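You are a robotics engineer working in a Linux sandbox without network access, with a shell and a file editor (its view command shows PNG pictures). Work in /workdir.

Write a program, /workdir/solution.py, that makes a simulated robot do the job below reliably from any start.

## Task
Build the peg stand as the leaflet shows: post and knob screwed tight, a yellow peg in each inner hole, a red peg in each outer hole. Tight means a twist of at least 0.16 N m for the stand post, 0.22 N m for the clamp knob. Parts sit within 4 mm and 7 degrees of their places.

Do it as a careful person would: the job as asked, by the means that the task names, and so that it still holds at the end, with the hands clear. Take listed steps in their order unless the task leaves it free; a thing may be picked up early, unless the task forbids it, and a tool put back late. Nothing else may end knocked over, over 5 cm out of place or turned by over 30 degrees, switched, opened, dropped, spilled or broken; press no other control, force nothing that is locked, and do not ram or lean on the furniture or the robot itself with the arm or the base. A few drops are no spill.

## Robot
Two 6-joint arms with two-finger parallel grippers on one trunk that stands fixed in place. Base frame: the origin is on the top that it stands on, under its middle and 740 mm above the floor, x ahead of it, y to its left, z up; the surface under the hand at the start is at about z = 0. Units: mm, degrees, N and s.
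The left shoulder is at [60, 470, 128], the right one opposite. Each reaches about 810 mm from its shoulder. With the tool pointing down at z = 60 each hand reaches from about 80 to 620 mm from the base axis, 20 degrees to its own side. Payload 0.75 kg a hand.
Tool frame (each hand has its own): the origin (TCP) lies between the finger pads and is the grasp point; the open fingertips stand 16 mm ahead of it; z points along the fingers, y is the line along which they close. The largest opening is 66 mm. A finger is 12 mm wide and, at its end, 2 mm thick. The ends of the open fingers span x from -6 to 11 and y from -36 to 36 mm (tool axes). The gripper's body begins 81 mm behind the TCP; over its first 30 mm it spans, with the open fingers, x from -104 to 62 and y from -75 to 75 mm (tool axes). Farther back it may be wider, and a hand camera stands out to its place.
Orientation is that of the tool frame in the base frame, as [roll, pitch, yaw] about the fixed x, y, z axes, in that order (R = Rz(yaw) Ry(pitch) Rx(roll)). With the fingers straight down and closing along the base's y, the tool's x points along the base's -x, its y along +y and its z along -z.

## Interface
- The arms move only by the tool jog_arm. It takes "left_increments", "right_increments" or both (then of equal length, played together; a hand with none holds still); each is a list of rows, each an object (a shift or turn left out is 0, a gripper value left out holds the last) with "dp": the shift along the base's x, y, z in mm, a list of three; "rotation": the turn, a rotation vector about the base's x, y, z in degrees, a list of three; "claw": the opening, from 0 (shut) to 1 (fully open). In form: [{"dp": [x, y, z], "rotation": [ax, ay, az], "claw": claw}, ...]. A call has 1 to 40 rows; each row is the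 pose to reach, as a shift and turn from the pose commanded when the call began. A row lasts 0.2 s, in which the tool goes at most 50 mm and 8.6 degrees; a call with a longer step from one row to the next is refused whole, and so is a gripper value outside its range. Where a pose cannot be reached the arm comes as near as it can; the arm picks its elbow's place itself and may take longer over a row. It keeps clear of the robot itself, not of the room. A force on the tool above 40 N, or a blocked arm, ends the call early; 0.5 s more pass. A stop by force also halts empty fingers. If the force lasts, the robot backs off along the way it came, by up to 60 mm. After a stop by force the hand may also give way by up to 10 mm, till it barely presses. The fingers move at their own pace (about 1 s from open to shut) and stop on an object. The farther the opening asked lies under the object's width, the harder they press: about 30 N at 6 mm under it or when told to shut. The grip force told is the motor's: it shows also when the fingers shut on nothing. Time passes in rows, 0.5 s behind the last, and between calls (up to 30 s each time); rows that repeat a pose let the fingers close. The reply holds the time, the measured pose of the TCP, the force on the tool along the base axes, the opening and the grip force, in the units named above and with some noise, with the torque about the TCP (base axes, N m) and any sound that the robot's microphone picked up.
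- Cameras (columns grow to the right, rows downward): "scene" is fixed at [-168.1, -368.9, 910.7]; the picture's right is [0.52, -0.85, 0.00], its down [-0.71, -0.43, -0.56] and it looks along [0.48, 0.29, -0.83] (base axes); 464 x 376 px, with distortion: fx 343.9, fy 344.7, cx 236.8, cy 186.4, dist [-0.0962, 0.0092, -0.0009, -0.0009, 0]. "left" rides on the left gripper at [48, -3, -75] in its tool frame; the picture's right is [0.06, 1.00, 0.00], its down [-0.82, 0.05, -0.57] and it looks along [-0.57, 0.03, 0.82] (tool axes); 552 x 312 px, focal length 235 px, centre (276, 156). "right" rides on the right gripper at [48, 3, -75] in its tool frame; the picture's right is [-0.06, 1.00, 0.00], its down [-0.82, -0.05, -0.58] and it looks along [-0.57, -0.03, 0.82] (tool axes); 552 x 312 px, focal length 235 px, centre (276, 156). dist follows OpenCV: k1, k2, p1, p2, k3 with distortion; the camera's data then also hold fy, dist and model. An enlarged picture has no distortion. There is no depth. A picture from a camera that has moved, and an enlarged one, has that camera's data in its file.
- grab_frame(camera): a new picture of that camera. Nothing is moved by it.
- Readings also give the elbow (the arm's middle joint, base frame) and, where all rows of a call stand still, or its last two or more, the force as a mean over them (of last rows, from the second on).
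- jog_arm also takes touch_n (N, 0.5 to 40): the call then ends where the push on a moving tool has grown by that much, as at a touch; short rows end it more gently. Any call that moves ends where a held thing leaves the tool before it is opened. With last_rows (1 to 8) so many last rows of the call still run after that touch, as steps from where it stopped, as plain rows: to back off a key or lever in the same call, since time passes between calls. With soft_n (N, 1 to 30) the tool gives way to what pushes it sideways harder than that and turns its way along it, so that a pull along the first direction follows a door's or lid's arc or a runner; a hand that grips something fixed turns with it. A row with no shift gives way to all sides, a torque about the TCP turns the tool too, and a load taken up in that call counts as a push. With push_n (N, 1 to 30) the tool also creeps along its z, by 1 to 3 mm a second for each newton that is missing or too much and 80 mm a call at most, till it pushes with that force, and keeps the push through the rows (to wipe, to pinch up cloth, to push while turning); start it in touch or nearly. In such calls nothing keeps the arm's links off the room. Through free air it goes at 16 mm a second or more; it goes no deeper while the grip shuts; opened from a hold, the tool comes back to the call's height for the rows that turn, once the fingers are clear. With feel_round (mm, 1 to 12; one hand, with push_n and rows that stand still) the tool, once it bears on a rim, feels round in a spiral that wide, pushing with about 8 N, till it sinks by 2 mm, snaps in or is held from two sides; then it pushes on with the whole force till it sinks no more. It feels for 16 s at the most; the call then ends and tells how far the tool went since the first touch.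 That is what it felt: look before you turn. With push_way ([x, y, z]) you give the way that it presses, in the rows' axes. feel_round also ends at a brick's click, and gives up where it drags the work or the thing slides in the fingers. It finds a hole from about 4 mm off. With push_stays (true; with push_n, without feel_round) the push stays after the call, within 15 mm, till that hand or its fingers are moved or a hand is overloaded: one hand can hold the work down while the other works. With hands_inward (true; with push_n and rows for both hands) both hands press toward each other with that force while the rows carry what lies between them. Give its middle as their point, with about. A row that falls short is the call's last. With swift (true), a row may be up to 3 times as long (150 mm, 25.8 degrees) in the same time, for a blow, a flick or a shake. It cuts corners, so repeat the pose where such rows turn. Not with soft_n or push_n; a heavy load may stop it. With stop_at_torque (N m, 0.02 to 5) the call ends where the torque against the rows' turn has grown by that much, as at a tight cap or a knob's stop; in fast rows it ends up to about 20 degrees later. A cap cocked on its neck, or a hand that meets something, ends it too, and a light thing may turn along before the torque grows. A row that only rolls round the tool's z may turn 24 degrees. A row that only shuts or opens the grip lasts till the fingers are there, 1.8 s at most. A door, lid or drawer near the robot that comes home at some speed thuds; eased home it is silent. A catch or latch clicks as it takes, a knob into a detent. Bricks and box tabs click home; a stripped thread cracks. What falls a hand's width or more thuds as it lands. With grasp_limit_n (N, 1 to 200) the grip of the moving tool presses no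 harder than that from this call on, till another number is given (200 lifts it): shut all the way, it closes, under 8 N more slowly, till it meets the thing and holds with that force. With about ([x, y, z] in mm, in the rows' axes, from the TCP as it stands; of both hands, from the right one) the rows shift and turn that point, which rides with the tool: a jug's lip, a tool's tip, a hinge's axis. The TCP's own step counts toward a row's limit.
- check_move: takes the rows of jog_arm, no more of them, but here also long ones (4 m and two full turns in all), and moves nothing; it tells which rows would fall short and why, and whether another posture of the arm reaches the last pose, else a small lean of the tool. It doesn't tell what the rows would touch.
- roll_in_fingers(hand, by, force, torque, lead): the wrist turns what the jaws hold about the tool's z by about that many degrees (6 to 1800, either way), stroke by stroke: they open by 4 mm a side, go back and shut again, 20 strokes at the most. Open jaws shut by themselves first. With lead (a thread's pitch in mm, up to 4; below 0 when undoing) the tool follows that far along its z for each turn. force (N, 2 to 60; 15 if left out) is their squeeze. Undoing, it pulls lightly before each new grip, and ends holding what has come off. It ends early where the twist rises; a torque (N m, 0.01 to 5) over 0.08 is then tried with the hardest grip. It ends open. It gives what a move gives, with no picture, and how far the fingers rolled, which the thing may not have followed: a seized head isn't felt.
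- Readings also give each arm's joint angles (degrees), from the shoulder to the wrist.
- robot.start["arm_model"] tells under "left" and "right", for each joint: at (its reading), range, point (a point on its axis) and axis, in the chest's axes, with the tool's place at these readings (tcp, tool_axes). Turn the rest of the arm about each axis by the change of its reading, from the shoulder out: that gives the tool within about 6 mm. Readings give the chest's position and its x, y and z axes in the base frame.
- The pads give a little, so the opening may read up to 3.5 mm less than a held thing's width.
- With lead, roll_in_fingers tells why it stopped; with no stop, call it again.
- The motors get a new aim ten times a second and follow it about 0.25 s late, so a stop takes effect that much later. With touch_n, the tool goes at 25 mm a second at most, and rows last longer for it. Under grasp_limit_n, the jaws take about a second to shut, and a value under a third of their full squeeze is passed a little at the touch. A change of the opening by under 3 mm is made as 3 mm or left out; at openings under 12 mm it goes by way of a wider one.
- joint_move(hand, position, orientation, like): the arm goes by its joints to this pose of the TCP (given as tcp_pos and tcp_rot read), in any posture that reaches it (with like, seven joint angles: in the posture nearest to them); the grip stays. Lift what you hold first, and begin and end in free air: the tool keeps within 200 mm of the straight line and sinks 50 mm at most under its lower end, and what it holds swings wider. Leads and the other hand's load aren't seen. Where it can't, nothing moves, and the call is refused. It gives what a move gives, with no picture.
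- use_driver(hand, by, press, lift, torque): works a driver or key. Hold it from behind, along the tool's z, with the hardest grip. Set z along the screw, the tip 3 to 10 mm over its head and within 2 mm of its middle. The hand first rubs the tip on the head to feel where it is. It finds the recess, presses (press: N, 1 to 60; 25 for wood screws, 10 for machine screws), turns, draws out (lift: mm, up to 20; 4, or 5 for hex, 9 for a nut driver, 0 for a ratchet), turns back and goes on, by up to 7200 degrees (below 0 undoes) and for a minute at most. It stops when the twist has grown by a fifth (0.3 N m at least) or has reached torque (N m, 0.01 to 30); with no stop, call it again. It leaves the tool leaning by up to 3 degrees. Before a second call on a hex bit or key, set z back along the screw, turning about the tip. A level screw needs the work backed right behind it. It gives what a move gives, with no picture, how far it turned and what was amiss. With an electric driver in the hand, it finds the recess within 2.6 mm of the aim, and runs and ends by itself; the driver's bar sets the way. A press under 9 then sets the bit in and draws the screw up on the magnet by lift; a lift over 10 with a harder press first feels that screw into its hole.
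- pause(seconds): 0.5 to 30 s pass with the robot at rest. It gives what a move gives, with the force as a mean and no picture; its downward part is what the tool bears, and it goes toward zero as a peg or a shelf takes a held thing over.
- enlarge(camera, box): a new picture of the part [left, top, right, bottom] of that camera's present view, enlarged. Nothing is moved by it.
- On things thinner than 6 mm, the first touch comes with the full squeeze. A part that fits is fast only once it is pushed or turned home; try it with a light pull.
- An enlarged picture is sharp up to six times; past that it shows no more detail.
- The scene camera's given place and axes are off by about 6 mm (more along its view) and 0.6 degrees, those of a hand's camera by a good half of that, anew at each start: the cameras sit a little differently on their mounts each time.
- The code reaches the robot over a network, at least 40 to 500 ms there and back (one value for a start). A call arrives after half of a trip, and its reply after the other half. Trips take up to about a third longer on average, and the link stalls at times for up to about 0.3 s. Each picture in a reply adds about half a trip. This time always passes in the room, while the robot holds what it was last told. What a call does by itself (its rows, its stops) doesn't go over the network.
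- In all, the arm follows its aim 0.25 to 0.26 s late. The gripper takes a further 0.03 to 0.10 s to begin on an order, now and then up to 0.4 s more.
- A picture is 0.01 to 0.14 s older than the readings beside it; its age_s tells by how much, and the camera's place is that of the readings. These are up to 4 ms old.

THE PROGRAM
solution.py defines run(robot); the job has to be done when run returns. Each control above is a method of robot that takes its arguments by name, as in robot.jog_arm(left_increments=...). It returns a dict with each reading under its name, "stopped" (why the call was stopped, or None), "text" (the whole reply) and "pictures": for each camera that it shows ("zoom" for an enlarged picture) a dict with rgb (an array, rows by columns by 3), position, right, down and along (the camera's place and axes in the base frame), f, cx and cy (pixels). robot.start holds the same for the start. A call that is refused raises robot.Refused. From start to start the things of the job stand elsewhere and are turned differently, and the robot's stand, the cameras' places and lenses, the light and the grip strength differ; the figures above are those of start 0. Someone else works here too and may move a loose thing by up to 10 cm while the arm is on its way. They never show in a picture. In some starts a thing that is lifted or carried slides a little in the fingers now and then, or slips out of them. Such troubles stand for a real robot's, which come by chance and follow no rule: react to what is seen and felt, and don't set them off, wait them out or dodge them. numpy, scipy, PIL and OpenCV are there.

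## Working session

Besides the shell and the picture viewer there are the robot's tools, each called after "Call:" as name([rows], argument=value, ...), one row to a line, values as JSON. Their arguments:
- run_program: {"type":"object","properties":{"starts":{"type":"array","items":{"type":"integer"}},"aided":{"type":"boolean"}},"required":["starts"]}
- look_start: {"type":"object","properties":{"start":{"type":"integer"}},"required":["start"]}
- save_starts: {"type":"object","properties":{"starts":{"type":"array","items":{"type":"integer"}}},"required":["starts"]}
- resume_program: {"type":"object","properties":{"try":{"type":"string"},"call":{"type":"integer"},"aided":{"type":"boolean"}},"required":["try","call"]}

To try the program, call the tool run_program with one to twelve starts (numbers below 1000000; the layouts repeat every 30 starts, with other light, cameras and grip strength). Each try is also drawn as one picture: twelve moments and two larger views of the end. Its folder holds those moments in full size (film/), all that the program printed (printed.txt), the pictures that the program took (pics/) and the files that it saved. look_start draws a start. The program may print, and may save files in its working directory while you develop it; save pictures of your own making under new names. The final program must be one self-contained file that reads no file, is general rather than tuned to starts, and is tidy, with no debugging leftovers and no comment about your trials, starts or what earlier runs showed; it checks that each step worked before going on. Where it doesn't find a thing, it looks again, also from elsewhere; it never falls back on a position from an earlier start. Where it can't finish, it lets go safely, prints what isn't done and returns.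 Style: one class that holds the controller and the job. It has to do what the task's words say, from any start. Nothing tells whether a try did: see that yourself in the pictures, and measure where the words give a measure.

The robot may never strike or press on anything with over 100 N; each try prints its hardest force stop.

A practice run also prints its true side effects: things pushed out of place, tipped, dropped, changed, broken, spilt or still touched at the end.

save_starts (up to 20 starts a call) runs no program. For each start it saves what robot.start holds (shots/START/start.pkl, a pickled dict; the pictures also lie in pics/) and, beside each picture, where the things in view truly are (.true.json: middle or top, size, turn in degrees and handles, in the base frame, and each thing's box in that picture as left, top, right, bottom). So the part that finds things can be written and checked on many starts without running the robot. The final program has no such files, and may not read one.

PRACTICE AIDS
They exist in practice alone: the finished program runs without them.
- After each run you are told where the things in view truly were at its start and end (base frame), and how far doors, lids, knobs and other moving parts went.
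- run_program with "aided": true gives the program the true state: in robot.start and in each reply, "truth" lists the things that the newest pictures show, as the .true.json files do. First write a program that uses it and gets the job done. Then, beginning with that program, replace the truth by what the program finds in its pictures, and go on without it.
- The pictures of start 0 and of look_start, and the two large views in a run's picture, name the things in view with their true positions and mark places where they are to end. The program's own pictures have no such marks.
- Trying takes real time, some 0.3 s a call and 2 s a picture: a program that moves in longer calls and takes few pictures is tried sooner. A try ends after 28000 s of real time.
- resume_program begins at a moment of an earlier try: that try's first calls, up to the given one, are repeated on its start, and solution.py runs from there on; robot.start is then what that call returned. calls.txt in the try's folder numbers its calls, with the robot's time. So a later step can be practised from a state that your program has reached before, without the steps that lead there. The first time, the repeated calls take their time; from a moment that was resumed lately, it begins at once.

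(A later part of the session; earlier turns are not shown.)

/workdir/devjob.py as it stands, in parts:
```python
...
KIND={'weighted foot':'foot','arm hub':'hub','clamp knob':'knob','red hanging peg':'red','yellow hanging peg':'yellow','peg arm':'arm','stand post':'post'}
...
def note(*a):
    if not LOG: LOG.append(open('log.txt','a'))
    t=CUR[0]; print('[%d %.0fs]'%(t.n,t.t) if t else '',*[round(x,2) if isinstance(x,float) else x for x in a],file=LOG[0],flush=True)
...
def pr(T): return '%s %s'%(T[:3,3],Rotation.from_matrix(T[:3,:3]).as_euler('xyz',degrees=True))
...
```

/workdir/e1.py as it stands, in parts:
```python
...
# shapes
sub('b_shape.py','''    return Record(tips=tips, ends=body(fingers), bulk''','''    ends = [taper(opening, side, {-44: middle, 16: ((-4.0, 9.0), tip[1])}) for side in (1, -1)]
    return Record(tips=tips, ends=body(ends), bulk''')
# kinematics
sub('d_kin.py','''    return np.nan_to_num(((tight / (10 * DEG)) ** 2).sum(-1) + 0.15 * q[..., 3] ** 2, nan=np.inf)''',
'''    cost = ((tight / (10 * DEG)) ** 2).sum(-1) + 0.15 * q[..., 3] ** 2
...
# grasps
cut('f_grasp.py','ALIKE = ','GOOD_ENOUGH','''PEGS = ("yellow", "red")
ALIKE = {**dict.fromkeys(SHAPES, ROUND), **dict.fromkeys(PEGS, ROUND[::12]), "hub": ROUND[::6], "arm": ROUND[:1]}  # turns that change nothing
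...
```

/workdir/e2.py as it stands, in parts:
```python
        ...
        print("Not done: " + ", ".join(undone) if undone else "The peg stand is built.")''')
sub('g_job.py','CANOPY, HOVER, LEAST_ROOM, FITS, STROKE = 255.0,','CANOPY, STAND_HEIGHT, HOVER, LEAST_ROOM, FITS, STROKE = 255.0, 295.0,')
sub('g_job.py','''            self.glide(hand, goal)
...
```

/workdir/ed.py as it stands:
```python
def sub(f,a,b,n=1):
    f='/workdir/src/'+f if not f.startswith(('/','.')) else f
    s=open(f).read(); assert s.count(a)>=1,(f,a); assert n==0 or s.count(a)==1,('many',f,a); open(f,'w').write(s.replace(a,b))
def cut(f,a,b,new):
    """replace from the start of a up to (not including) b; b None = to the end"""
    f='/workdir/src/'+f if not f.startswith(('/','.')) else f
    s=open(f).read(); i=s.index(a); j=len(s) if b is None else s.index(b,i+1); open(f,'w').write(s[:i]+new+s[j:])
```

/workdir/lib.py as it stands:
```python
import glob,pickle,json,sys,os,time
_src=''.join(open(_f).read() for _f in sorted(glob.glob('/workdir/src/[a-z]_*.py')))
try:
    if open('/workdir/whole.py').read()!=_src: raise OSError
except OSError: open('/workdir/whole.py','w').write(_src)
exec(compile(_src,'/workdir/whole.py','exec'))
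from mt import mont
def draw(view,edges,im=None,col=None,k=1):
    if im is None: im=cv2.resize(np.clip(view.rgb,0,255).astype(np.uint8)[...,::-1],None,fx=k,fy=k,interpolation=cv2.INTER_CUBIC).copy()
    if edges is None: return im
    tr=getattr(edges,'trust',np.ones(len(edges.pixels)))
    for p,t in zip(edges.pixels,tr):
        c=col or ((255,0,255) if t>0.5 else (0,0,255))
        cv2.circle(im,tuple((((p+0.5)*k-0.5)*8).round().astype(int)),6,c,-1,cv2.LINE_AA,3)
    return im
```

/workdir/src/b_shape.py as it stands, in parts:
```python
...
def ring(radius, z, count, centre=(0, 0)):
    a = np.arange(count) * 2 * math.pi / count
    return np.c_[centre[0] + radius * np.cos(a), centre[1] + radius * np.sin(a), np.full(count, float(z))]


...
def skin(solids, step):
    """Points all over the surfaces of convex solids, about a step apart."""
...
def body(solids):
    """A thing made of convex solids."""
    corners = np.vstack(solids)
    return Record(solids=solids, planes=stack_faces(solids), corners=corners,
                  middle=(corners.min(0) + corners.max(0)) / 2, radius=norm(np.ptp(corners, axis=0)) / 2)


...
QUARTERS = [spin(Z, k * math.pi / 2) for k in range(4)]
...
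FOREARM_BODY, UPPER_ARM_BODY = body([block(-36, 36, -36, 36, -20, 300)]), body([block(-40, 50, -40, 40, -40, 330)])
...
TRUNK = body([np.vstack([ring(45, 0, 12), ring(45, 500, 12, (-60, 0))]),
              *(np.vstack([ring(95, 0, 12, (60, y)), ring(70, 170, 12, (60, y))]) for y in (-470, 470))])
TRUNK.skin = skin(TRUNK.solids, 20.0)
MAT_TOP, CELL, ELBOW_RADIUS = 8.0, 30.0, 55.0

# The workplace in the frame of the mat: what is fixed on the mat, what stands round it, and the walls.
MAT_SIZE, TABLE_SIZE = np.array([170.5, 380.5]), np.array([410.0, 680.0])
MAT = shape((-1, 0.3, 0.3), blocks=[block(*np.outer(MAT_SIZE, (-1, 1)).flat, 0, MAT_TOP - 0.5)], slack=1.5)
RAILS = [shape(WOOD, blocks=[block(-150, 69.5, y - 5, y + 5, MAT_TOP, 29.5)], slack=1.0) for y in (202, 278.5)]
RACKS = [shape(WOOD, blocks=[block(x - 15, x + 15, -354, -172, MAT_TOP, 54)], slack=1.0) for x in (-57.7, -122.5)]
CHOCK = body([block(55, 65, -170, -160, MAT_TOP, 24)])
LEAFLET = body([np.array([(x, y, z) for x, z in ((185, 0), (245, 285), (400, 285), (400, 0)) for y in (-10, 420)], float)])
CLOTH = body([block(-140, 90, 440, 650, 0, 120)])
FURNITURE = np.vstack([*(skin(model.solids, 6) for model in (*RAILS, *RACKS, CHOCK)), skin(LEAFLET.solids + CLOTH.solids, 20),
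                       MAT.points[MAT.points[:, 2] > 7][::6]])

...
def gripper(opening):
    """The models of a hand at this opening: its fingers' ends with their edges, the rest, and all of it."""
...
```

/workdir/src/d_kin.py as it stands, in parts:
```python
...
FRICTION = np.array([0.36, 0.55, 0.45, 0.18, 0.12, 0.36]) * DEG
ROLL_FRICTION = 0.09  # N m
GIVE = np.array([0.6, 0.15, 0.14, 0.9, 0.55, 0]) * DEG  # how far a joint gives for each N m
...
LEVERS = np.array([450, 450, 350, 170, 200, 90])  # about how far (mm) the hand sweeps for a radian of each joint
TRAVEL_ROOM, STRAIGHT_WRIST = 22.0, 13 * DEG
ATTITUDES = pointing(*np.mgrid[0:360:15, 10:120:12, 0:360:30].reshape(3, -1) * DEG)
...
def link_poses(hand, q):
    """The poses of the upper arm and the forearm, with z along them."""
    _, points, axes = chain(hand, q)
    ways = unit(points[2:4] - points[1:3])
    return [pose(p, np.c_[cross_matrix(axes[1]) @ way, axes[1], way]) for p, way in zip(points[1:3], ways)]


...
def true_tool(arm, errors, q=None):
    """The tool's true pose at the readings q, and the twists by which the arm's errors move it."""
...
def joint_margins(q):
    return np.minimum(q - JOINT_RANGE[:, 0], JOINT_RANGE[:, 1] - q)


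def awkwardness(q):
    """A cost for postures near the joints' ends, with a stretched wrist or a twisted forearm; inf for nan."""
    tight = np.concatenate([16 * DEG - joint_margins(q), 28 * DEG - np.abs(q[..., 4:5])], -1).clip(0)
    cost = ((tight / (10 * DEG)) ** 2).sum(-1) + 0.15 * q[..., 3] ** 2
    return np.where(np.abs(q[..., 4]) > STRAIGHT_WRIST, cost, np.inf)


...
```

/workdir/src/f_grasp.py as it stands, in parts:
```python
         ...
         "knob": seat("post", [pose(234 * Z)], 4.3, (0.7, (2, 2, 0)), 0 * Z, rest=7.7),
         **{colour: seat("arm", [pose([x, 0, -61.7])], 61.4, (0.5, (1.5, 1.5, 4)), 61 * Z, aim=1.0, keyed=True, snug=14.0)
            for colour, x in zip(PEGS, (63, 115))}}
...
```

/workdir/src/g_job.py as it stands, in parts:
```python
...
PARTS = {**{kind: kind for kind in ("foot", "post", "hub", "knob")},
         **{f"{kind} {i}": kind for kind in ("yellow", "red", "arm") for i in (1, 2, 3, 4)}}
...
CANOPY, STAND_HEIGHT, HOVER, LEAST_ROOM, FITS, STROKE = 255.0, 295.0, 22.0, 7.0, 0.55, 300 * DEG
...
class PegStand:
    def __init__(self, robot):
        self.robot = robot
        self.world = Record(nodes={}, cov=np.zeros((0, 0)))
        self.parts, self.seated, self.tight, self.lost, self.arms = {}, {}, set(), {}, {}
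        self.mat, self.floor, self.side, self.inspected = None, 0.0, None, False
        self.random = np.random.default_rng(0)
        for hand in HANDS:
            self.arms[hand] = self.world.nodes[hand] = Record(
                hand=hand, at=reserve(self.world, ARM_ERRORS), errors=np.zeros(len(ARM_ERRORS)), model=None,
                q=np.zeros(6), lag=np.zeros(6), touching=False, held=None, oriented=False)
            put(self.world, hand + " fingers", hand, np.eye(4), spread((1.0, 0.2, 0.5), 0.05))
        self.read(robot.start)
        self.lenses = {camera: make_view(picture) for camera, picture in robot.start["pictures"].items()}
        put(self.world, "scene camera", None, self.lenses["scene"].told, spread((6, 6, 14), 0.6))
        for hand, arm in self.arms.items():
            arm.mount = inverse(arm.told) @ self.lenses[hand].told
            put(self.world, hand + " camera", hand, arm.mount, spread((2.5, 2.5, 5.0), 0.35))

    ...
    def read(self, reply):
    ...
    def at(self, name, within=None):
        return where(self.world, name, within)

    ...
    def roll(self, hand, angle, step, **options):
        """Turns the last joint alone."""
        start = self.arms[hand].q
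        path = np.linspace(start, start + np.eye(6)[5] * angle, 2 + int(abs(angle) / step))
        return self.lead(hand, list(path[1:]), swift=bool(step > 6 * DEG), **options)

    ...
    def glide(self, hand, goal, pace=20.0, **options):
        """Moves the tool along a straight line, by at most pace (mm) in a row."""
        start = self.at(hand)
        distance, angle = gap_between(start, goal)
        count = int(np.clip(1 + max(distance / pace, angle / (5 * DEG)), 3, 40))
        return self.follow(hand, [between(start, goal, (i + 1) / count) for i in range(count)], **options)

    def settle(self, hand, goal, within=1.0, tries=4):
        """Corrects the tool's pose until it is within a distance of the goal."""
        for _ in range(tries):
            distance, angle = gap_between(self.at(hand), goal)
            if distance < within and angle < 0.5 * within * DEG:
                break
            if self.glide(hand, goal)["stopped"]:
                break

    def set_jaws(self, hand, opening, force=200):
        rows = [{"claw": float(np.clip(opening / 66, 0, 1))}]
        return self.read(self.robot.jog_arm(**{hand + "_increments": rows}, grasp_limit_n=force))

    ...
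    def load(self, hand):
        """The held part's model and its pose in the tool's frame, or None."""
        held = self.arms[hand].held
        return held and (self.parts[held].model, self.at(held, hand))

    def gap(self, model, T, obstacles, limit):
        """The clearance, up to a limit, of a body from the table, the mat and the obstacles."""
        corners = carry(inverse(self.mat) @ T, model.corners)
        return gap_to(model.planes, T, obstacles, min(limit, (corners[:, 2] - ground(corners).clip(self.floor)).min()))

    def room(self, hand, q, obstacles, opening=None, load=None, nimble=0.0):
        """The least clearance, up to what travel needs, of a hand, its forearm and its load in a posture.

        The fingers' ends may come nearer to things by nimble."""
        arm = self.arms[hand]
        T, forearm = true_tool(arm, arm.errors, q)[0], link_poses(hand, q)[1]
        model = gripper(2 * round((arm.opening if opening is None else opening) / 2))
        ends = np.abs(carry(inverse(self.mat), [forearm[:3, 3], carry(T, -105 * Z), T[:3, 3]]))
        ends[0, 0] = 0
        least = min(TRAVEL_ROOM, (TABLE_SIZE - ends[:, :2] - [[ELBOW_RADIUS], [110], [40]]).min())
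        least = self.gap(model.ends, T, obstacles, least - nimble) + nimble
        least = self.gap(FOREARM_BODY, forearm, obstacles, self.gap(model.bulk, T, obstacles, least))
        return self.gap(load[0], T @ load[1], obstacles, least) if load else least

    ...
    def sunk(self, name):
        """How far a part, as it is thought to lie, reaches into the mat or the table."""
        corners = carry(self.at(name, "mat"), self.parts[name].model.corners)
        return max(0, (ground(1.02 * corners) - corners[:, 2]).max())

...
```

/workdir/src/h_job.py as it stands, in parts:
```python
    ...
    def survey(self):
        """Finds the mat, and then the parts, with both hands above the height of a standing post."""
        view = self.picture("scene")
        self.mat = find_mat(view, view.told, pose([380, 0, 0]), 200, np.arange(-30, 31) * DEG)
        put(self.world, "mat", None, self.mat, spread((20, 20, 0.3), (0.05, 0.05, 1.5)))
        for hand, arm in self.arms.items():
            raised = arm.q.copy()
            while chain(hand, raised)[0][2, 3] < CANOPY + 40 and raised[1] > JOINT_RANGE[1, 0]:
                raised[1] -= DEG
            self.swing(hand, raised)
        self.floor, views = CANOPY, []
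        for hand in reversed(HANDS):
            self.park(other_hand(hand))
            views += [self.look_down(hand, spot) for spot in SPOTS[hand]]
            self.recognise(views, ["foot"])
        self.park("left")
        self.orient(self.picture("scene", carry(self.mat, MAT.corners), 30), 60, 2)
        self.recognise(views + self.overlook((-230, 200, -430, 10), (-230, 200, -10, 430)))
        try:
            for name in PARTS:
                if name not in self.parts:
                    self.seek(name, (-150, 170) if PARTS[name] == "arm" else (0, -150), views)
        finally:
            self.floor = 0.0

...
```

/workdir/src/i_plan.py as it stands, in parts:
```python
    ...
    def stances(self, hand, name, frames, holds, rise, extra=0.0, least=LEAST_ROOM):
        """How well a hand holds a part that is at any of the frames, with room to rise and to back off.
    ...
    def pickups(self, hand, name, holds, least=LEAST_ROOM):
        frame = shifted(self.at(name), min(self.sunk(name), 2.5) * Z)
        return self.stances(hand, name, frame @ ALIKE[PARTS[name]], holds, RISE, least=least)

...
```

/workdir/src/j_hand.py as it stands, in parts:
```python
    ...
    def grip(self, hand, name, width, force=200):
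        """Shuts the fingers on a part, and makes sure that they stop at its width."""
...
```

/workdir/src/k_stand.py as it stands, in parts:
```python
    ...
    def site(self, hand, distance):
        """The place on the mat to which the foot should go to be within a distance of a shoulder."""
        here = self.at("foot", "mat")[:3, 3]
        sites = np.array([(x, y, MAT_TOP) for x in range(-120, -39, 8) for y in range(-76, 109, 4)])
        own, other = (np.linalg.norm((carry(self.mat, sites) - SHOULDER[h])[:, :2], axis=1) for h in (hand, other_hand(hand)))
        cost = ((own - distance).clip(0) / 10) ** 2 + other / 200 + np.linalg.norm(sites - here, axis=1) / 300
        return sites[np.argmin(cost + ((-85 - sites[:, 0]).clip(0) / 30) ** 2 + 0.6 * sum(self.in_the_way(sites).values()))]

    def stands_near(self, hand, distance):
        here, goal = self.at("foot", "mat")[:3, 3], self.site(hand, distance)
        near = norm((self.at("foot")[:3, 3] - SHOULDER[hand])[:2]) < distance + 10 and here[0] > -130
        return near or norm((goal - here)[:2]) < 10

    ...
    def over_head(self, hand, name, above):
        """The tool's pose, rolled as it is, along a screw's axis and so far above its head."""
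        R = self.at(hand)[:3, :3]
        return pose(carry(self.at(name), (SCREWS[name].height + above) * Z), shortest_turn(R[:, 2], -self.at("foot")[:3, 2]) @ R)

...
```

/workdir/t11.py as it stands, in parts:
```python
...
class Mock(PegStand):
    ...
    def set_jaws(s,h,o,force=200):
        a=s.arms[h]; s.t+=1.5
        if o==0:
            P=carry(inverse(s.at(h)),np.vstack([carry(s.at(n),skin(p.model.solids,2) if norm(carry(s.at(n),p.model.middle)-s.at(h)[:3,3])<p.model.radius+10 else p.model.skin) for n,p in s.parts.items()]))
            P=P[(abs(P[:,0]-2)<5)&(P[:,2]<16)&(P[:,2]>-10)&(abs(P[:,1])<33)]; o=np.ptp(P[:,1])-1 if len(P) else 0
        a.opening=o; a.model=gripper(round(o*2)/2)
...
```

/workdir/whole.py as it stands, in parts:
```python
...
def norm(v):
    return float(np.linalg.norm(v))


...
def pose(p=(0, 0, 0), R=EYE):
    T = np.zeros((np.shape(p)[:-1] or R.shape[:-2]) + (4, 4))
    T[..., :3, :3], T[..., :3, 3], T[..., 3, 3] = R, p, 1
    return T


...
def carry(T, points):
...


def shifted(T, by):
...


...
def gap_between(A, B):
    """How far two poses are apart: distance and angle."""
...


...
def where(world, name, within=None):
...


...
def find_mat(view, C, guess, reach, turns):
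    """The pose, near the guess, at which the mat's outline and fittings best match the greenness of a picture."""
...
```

```bash
cd /workdir && cat > e3.py <<'E'
from ed import *
sub('f_grasp.py','[pose([x, 0, -61.7])]','[pose([x, 0, -61.7]) @ QUARTERS[1]]')
sub('b_shape.py','ring(70, 170, 12, (60, y))','ring(76, 195, 12, (60, y))')
sub('b_shape.py','MAT_TOP, CELL, ELBOW_RADIUS = 8.0, 30.0, 55.0','MAT_TOP, CELL = 8.0, 30.0')
sub('b_shape.py','MAT_SIZE, TABLE_SIZE = np.array([170.5, 380.5]), np.array([410.0, 680.0])','MAT_SIZE, WALLS = np.array([170.5, 380.5]), np.array([[-1, 0, 0, 410], [0, 1, 0, 648], [0, -1, 0, 690]])')
sub('b_shape.py','''FURNITURE = np.vstack([*(skin(model.solids, 6) for model in (*RAILS, *RACKS, CHOCK)), skin(LEAFLET.solids + CLOTH.solids, 20),
                       MAT.points[MAT.points[:, 2] > 7][::6]])''','''FURNITURE = np.vstack([*(skin(model.solids, 3) for model in (*RAILS, CHOCK)), *(skin(model.solids, 6) for model in RACKS),
                       skin(LEAFLET.solids + CLOTH.solids, 20), MAT.points[MAT.points[:, 2] > 7][::6]])''')
sub('d_kin.py','ROLL_FRICTION = 0.09','ROLL_FRICTION = 0.11')
sub('d_kin.py','''    """A cost for postures near the joints' ends, with a stretched wrist or a twisted forearm; inf for nan."""
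    tight = np.concatenate([16 * DEG - joint_margins(q), 28 * DEG - np.abs(q[..., 4:5])], -1).clip(0)
''','''    """A cost for postures near the joints' ends, with a stretched elbow or wrist or a twisted forearm; inf for nan."""
    bends = np.abs(q[..., [2, 4]])
    tight = np.concatenate([16 * DEG - joint_margins(q), np.array([41, 28]) * DEG - bends], -1).clip(0)
''')
sub('d_kin.py','np.where(np.abs(q[..., 4]) > STRAIGHT_WRIST, cost, np.inf)','np.where((bends > [STRAIGHT_ELBOW, STRAIGHT_WRIST]).all(-1), cost, np.inf)')
sub('d_kin.py','TRAVEL_ROOM, STRAIGHT_WRIST = 22.0, 13 * DEG','TRAVEL_ROOM, STRAIGHT_ELBOW, STRAIGHT_WRIST = 22.0, 29 * DEG, 13 * DEG')
cut('g_job.py','        T, forearm = true_tool(arm, arm.errors, q)[0], link_poses(hand, q)[1]','        least = self.gap(model.ends','''        T, (upper_arm, forearm) = true_tool(arm, arm.errors, q)[0], link_poses(hand, q)
        model = gripper(2 * round((arm.opening if opening is None else opening) / 2))
        ends = carry(inverse(self.table), np.vstack([carry(upper_arm, UPPER_ARM_BODY.corners), carry(T, model.body.corners)]))
        least = min(TRAVEL_ROOM, (ends @ WALLS[:, :3].T + WALLS[:, 3]).min())
''')
sub('g_job.py','''        self.parts, self.seated, self.tight, self.lost, self.arms = {}, {}, set(), {}, {}
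        self.mat, self.floor, self.side, self.inspected = None, 0.0, None, False''','''        self.parts, self.seated, self.tight, self.lost, self.arms, self.snags = {}, {}, set(), {}, {}, []
        self.mat, self.table, self.floor, self.side, self.inspected = None, None, 0.0, None, False''')
sub('h_job.py','        self.mat = find_mat(','        self.table = self.mat = find_mat(')
sub('h_job.py','''(-230, 200, -10, 430)))
''','''(-230, 200, -10, 430)))
        self.table = self.mat
''')
cut('g_job.py','    def settle(','    def set_jaws','''    def settle(self, hand, goal, within):
        """Corrects the tool's pose until it is within a distance of the goal, which grows with each try."""
        for enough in within + 0.3 * np.arange(6):
            distance, angle = gap_between(self.at(hand), goal)
            if distance < enough and angle < 0.5 * enough * DEG or self.glide(hand, goal)["stopped"]:
                break
            if distance > 2.5 and gap_between(self.at(hand), goal)[0] > 0.8 * distance and self.arms[hand].stuck:
                break

''')
E
cat ed.py; grep -n "settle(" src/*.py; cat mock.py
```

```text
def sub(f,a,b,n=1):
    f='/workdir/src/'+f if not f.startswith(('/','.')) else f
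    s=open(f).read(); assert s.count(a)>=1,(f,a); assert n==0 or s.count(a)==1,('many',f,a); open(f,'w').write(s.replace(a,b))
def cut(f,a,b,new):
    """replace from the start of a up to (not including) b; b None = to the end"""
    f='/workdir/src/'+f if not f.startswith(('/','.')) else f
    s=open(f).read(); i=s.index(a); j=len(s) if b is None else s.index(b,i+1); open(f,'w').write(s[:i]+new+s[j:])
src/g_job.py:102:    def settle(self, hand, goal, within=1.0, tries=4):
src/j_hand.py:66:            self.settle(hand, self.at(name) @ grasp, 1.6, 2)
src/k_stand.py:138:        self.settle(hand, self.at("foot") @ tool, 1.6, 2)
src/k_stand.py:178:        self.settle(hand, self.over_head(hand, name, 0), 1.1, 3)
from rp import *
from devjob import restore,pr
import lib
cv2.setNumThreads(1); np.set_printoptions(precision=1)
def load(s,cls=PegStand):
    j=cls.__new__(cls); restore(j,f'/workdir/v/state{s}.pkl'); j.seated={}; j.floor=0.0; j.tight=set(); j.mat=j.at('mat')
    for h,a in j.arms.items():
        a.opening=66; a.model=gripper(66); setq(j,h,nearest(a,pose(SHOULDER[h]*[1,1,0]+[220,0,300],pointing(0)),np.zeros(6)))
    return j
def setq(j,h,q):
    a=j.arms[h]; a.q=np.array(q); a.effects=joint_effects(h,a.q); a.residue=np.eye(4); a.told=chain(h,a.q)[0]
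def footat(j,h,D,ymin=-80):
    c=[(x,y) for x in (-115,-100,-85) for y in range(ymin,111,5)]
    d=lambda p,h:norm((carry(j.mat,[*p,0])-SHOULDER[h])[:2])
    p=min(c,key=lambda p:(max(0,d(p,h)-D)/10)**2+d(p,other_hand(h))/200-p[0]/100); j.parts['foot'].T=pose([*p,8]); return p,round(d(p,'left')),round(d(p,'right'))
def seatit(j,n,so,S=np.eye(4)):
    j.parts[n].parent=so.on; j.parts[n].T=so.T@S; j.seated[n]=so
def desc(j,p):
    t=angle_between(p.hold.T[:3,2],-Z)/DEG
    return '%s%.1f(t%.0f w%.0f)'%(p.hand[0],p.cost,t,p.hold.width)
```

```bash
cd /workdir && python - <<'E'
s=open('e3.py').read()
s=s[:s.index("cut('g_job.py','    def settle(")]
s+='''cut('g_job.py','    def settle(','    def set_jaws',\'\'\'    def settle(self, hand, goal, within):
        """Corrects the tool's pose until it is within a distance of the goal; that distance grows with each try."""
        for enough in np.arange(within, 2.4, 0.3):
            distance, angle = gap_between(self.at(hand), goal)
            if distance < enough and angle < 0.5 * enough * DEG or self.glide(hand, goal)["stopped"]:
                break

\'\'\')
sub('j_hand.py','@ grasp, 1.6, 2)','@ grasp, 1.6)')
sub('k_stand.py','@ tool, 1.6, 2)','@ tool, 1.9)')
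sub('k_stand.py','name, 0), 1.1, 3)','name, 0), 1.1)')
sub('j_hand.py',\'\'\'        self.grip(hand, name, hold.width)
\'\'\',\'\'\'        try:
            self.grip(hand, name, hold.width)
        except Trouble:
            self.snags.extend(carry(planned, FINGERTIP + np.outer([-0.5, 0.5], hold.opening * Y)))
            raise
\'\'\')
sub('i_plan.py','np.reshape(extra, (-1, 1))','np.expand_dims(extra, -1)')
cut('i_plan.py','    def pickups(','    def next_pick',\'\'\'    def pickups(self, hand, name, holds, least=LEAST_ROOM):
        """The stances for taking a part up; those with a fingertip where a grasp has failed cost more."""
        frames = shifted(self.at(name), min(self.sunk(name), 2.5) * Z) @ ALIKE[PARTS[name]]
        tips = np.array([frames[:, :3] @ hold.T @ np.r_[FINGERTIP + hold.opening / 2 * Y, 1] for hold in holds])
        snagged = sum(2.5 * (np.linalg.norm(tips - snag, axis=-1) < 14) for snag in self.snags)
        return self.stances(hand, name, frames, holds, RISE, snagged, least)

\'\'\')
sub('j_hand.py',\'\'\'miss[2] > 2.5 else 0.0\'\'\',\'\'\'miss[2] > 1.3 + 0.4 * socket.presses else 0.0\'\'\')
sub('k_stand.py','socket.proud + 1, 5 * socket.presses)','socket.proud + 2, 4 + 4 * socket.presses)')
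cut('k_stand.py','    def stands_near(','    def slide_stand',\'\'\'    def stands_near(self, hand, distance):
        here, goal = self.at("foot", "mat")[:3, 3], self.site(hand, distance)
        now, best = np.linalg.norm((carry(self.mat, [here, goal]) - SHOULDER[hand])[:, :2], axis=1)
        return now < max(distance, best) + 11 and here[0] > -135

\'\'\')
sub('k_stand.py',\'\'\'        self.roll(hand, roll - self.arms[hand].q[5], 22 * DEG)
\'\'\',\'\'\'        if norm((self.at(hand) - self.over_head(hand, name, 0))[:2, 3]) > 4:
            self.settle(hand, self.over_head(hand, name, 0), 2)
        self.roll(hand, roll - self.arms[hand].q[5], 22 * DEG)
\'\'\')
sub('k_stand.py','-STROKE / 2, 12)','-STROKE / 2, 20)')
sub('k_stand.py','while max(twists) < 1.5 * spec.twist and','while max(twists) < spec.twist + 0.11 and')
sub('k_stand.py','return max(twists) > (1.5 if len(twists) < 12 else 1.2) * spec.twist','return max(twists) > spec.twist + (0.11 if len(twists) < 12 else 0.04)')
sub('./devjob.py',"s.side=None; s.inspected=False\\n    s.__dict__.update(pickle.load(open(f,'rb')))","s.side=None; s.inspected=False; s.snags=[]\\n    s.__dict__.update(pickle.load(open(f,'rb'))); s.__dict__.setdefault('table',s.mat)")
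sub('./devjob.py',"not l.startswith(('stops so far',","not l.startswith(('hardest press','stops so far',")
sub('./devjob.py',"        if st: note('STEP',st.func.__name__,st.args)\\n","        tr={KIND.get(t['name']):t for t in s.robot.truth or []}; note('  yaws',*['%s %s'%(k,tr[k]['yaw']) for k in ('foot','post','hub','knob') if k in tr])\\n        if st: note('STEP',st.func.__name__,st.args)\\n")
'''
open('e3.py','w').write(s)
E
python e3.py && nproc && export OMP_NUM_THREADS=1 && (seq 0 26 | xargs -P $(nproc) -n 1 python t11.py 2>&1 | cut -c1-330)
```

```text
< truncated: earlier output is in /tmp/bash_jobs.1000/a6c430dc5558/stdout >
Al0.4(t10 w27) >0.0 Al0.2(t10 w27) >0.4 Al0.0(t20 w27) >0.0 Kr0.0(t40 w32) >0.0 screw slide . . . . . . . . | sim 1315 pics 177 cpu 26
1 slide Pr0.5(t90) >0.0 screw Hl0.4(t20 w58) >0.0 Al0.0(t20 w27) >0.1 Al0.0(t20 w27) >0.1 Al0.3(t10 w27) >0.0 Al0.0(t20 w27) >0.0 Kr0.0(t50 w32) >0.0 screw slide . . . . . . . . | sim 1276 pics 173 cpu 22
2 slide Al0.0(t0 w27) down slide Pr0.9(t90) >0.0 screw Hl0.1(t10 w58) >0.2 Al1.4(t0 w27) >0.6 Al0.9(t20 w27) >0.0 Al1.2(t20 w27) >0.0 Al0.0(t10 w27) >0.2 Kr0.1(t50 w32) >0.0 screw slide . . . . . . . . | sim 1342 pics 177 cpu 39
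3 slide Pr0.2(t60) >0.2 screw Hl0.2(t40 w58) >0.2 Al0.0(t30 w27) >0.1 Al0.0(t20 w27) >0.1 Al0.0(t20 w27) >0.0 Al0.0(t20 w27) >0.0 Kr0.0(t40 w32) >0.0 screw slide . . . . . . . . | sim 1275 pics 173 cpu 24
4 slide Pr0.6(t90) >0.0 screw Hr0.6(t40 w58) >0.6 Al0.0(t90 w11) >0.0 Al1.3(t0 w27) >0.0 Al0.0(t10 w27) >0.2 Al0.0(t20 w27) >0.0 Kr0.0(t40 w32) >0.0 screw slide . . . . . . . . | sim 1278 pics 173 cpu 26
5 slide Pr0.0(t80) >0.0 screw Hl0.4(t20 w58) >0.3 Al1.2(t90 w11) >0.2 Al0.8(t50 w27) !!the arm 3 is not rightly between the fingers@pick Al3.3(t50 w27) !!the arm 3 is not rightly between the fingers@pick Al6.3(t20 w27) !!the arm 3 is not rightly between the fingers@pick | sim 390 pics 53 cpu 8
6 Pl0.5(t90) >0.0 screw Hl0.3(t30 w58) >0.0 Al1.2(t0 w27) >0.5 Al1.3(t10 w27) >0.0 Al0.1(t30 w27) >0.1 Al0.0(t10 w27) >0.0 Kr0.1(t40 w32) >0.0 screw slide . . . . . . . . | sim 1249 pics 169 cpu 27
7 slide Pr0.0(t100) >0.0 screw Hr0.1(t50 w58) >0.5 Al1.2(t20 w27) >0.7 Al0.1(t10 w27) >0.0 Al0.4(t90 w11) >0.4 Al0.1(t20 w27) >0.1 Kr0.0(t40 w32) >0.0 screw slide . . . . . . . . | sim 1271 pics 173 cpu 26
8 slide Pr0.0(t90) >0.0 screw Hl0.4(t10 w58) >0.1 Al0.1(t30 w27) >0.1 Al0.0(t30 w27) >0.1 Al0.0(t20 w27) >0.0 Al0.0(t20 w27) >0.0 Kr0.0(t40 w32) >0.0 screw slide . . . . . . . . | sim 1255 pics 173 cpu 26
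9 slide Al0.0(t0 w27) down slide Pl0.1(t50) >0.1 screw Hr0.0(t10 w17) down Hl0.9(t40 w58) >0.0 Al0.4(t17 w27) >0.5 Al0.0(t10 w27) >0.3 Al0.2(t40 w27) >0.0 Al0.0(t20 w27) >0.0 Kr0.1(t50 w32) >0.0 screw slide . . . . . . . . | sim 1336 pics 181 cpu 49
10 slide Pr0.4(t80) >0.1 screw Hl0.0(t20 w58) >0.1 Al0.6(t20 w27) >0.1 Al0.9(t40 w27) >0.0 Al0.0(t0 w27) >0.5 Al0.5(t20 w27) >0.0 Kr0.0(t40 w32) >0.0 screw slide . . . . . . . . | sim 1290 pics 173 cpu 22
11 slide Al0.0(t0 w27) down slide Pr0.0(t90) >0.0 screw Hl0.3(t20 w58) >0.0 Al0.1(t30 w27) >0.1 Al0.3(t20 w27) >0.0 Al0.0(t30 w27) >0.2 Al0.0(t10 w27) >0.0 Kr0.0(t40 w32) >0.0 screw slide . . . . . . . . | sim 1309 pics 177 cpu 25
12 slide Al0.0(t0 w27) down slide Pl0.3(t90) >0.0 screw Hl0.3(t10 w58) >0.1 Al0.4(t90 w11) >0.1 Al1.0(t0 w27) >0.1 Al0.0(t0 w27) >0.5 Al0.0(t30 w27) >0.0 Kr0.0(t40 w32) >0.0 screw slide . . . . . . . . | sim 1307 pics 177 cpu 27
13 slide Al0.0(t0 w27) down slide Pr0.0(t90) >0.0 screw Hl0.1(t20 w58) >0.2 Al1.4(t170 w27) Ar0.0(t40 w27) >0.1 Al0.0(t10 w27) >0.3 Al0.0(t20 w27) >0.1 Al0.0(t10 w27) >0.0 Kr0.0(t40 w32) >0.0 screw slide . . . . . . . . | sim 1345 pics 181 cpu 29
14 slide Al0.4(t0 w27) down slide Pr0.1(t80) >0.0 screw Hl0.0(t30 w58) >0.0 Al0.1(t30 w27) >0.0 Al0.2(t10 w27) >0.0 Al0.0(t10 w27) >0.7 Al0.0(t30 w27) >0.1 Kr0.1(t50 w32) >0.0 screw slide . . . . . . . . | sim 1342 pics 177 cpu 33
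15 slide Al0.5(t10 w27) down slide Pl0.0(t90) >0.0 screw Hl0.6(t20 w58) >0.1 Al0.0(t30 w27) >0.1 Al0.4(t0 w27) >0.6 Al0.8(t30 w27) >0.0 Al0.0(t20 w27) >0.0 Kr0.1(t50 w32) >0.0 screw slide . . . . . . . . | sim 1297 pics 177 cpu 46
16 slide Pr0.3(t60) >0.2 screw Hl0.0(t30 w58) >0.0 Al1.0(t10 w27) >0.0 Al0.0(t10 w27) >0.5 Al0.8(t0 w27) Ar0.1(t90 w11) >0.3 Al0.0(t30 w27) >0.1 Kr0.1(t50 w32) >0.0 screw slide . . . . . . . . | sim 1321 pics 177 cpu 40
17 slide Pl0.1(t60) >0.2 screw Hr0.2(t60 w58) >0.2 Al0.2(t10 w27) >0.0 Al0.9(t30 w27) >0.0 Al0.0(t10 w27) >0.2 Al0.0(t10 w27) >0.0 Kr0.1(t50 w32) >0.0 screw slide . . . . . . . . | sim 1255 pics 173 cpu 30
18 slide Pr0.4(t100) >0.0 screw Hr1.1(t40 w17) >0.5 Al0.0(t30 w27) >
Still running in the background as job /tmp/bash_jobs.1000/a6c430dc5558 (pid 6764).
```

```bash
cd /workdir && tail -8 /tmp/bash_jobs.1000/a6c430dc5558/stdout | sed -E 's/Al0\.[0-9]\(t[0-9]+ w27\) >0\.[0-9]/a/g'; cat > t26.py <<'E'
from mock import *
j=load(int(sys.argv[1])); j.lost={}
import matplotlib; matplotlib.use('Agg')
E
cat > t26.py <<'E'
from mock import *
j=load(int(sys.argv[1])); j.lost={}
for n in j.parts:
    if n.startswith('arm'): print(n,pr(j.at(n,'mat')),carry(j.at(n,'mat'),SHAPES['arm'].middle),j.sunk(n))
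E
export OMP_NUM_THREADS=1; python t26.py 5; python - <<'E'
import json,glob
for t in json.load(open(glob.glob('/workdir/shots/5/pics/*scene.true.json')[0])):
    if 'peg arm' in t['name']: print({k:t[k] for k in t if k in('centre','yaw','tilt','size')})
E
```

```text
18 slide Pr0.4(t100) >0.0 screw Hr1.1(t40 w17) >0.5 a a a a Kr0.0(t50 w32) >0.0 screw slide . . . . . . . . | sim 1223 pics 173 cpu 22
19 slide Pr0.0(t90) >0.1 screw Hl0.7(t20 w58) >0.3 Al0.9(t170 w27) Ar0.0(t30 w27) >0.0 Al1.3(t10 w27) >1.2 Al1.3(t20 w27) >0.6 a Kr0.0(t40 w32) >0.0 screw slide . . . . . . . . | sim 1296 pics 177 cpu 32
20 slide Pr0.0(t80) >0.1 screw Hl0.3(t10 w58) >0.4 Al1.4(t10 w27) >0.3 a Al1.3(t40 w27) >1.1 a Kr0.0(t40 w32) >0.0 screw slide . . . . . . . . | sim 1270 pics 173 cpu 28
21 slide Pr0.0(t90) >0.0 screw Hr1.3(t50 w58) >0.1 a a Al0.0(t90 w11) >0.4 a Kr0.1(t50 w32) >0.0 screw slide . . . . . . . . | sim 1277 pics 173 cpu 53
22 slide Al0.4(t10 w27) down slide Hl0.0(t0 w17) down slide Pr0.7(t100) >0.0 screw Hl0.6(t10 w58) >0.1 Al1.4(t20 w27) >0.0 a a a Kr0.1(t50 w32) >0.0 screw slide . . . . . . . . | sim 1375 pics 181 cpu 51
23 slide Al0.0(t90 w11) down slide Al0.0(t0 w27) down slide Pr0.0(t100) >0.0 screw Hl0.1(t20 w58) >0.0 a a Al0.0(t90 w11) >0.1 a Kr0.1(t50 w32) >0.0 screw slide . . . . . . . . | sim 1370 pics 181 cpu 70
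24 slide Pr0.2(t100) >0.0 screw Hl1.3(t30 w17) >0.0 a a a a Kr0.0(t50 w32) >0.0 screw slide . . . . . . . . | sim 1286 pics 173 cpu 25
26 slide Al0.5(t10 w27) down slide Pr0.0(t100) >0.0 screw Hl0.0(t10 w58) >0.1 Al0.4(t180 w27) Ar0.0(t40 w27) >0.0 Al1.4(t10 w27) >0.7 a a Kr0.0(t40 w32) >0.0 screw slide . . . . . . . . | sim 1287 pics 181 cpu 28
arm 1 [-193.8  181.9   21.7] [89.7  0.2 30.3] [-143.9  228.3   21.4] 0.26260806016965255
arm 2 [126.7 350.4  23.9] [ -88.6    0.5 -112.6] [ 87.4 294.7  23. ] 0
arm 3 [-156.7  144.9   39.2] [ 1.5  8.5 -2.6] [-93.2 142.3  14.5] 0.3423524182370379
arm 4 [ 28.3 344.5  38.9] [ -5.3   8.6 179. ] [-35.2 346.9  14.2] 1.7344466766533557Traceback (most recent call last):
  File "<stdin>", line 3, in <module>
TypeError: string indices must be integers, not 'str'
```

```bash
cd /workdir && sed -i 's/&(abs(P\[:,1\])<33)\]/\&(abs(P[:,1])<max(a.opening,getattr(getattr(a,"hold",0),"width",0) if a.held else 0)\/2+1)]/' t11.py && export OMP_NUM_THREADS=1 && python t11.py 5 && ./mk "" 6
```

```text
5 slide Pr0.0(t80) >0.0 screw Hl0.4(t20 w58) >0.3 Al1.2(t90 w11) >0.2 Al0.8(t50 w27) >0.0 Al0.0(t90 w11) >0.0 Al0.0(t10 w27) >0.0 Kr0.0(t40 w32) >0.0 screw slide . . . . . . . . | sim 1275 pics 173 cpu 28
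```

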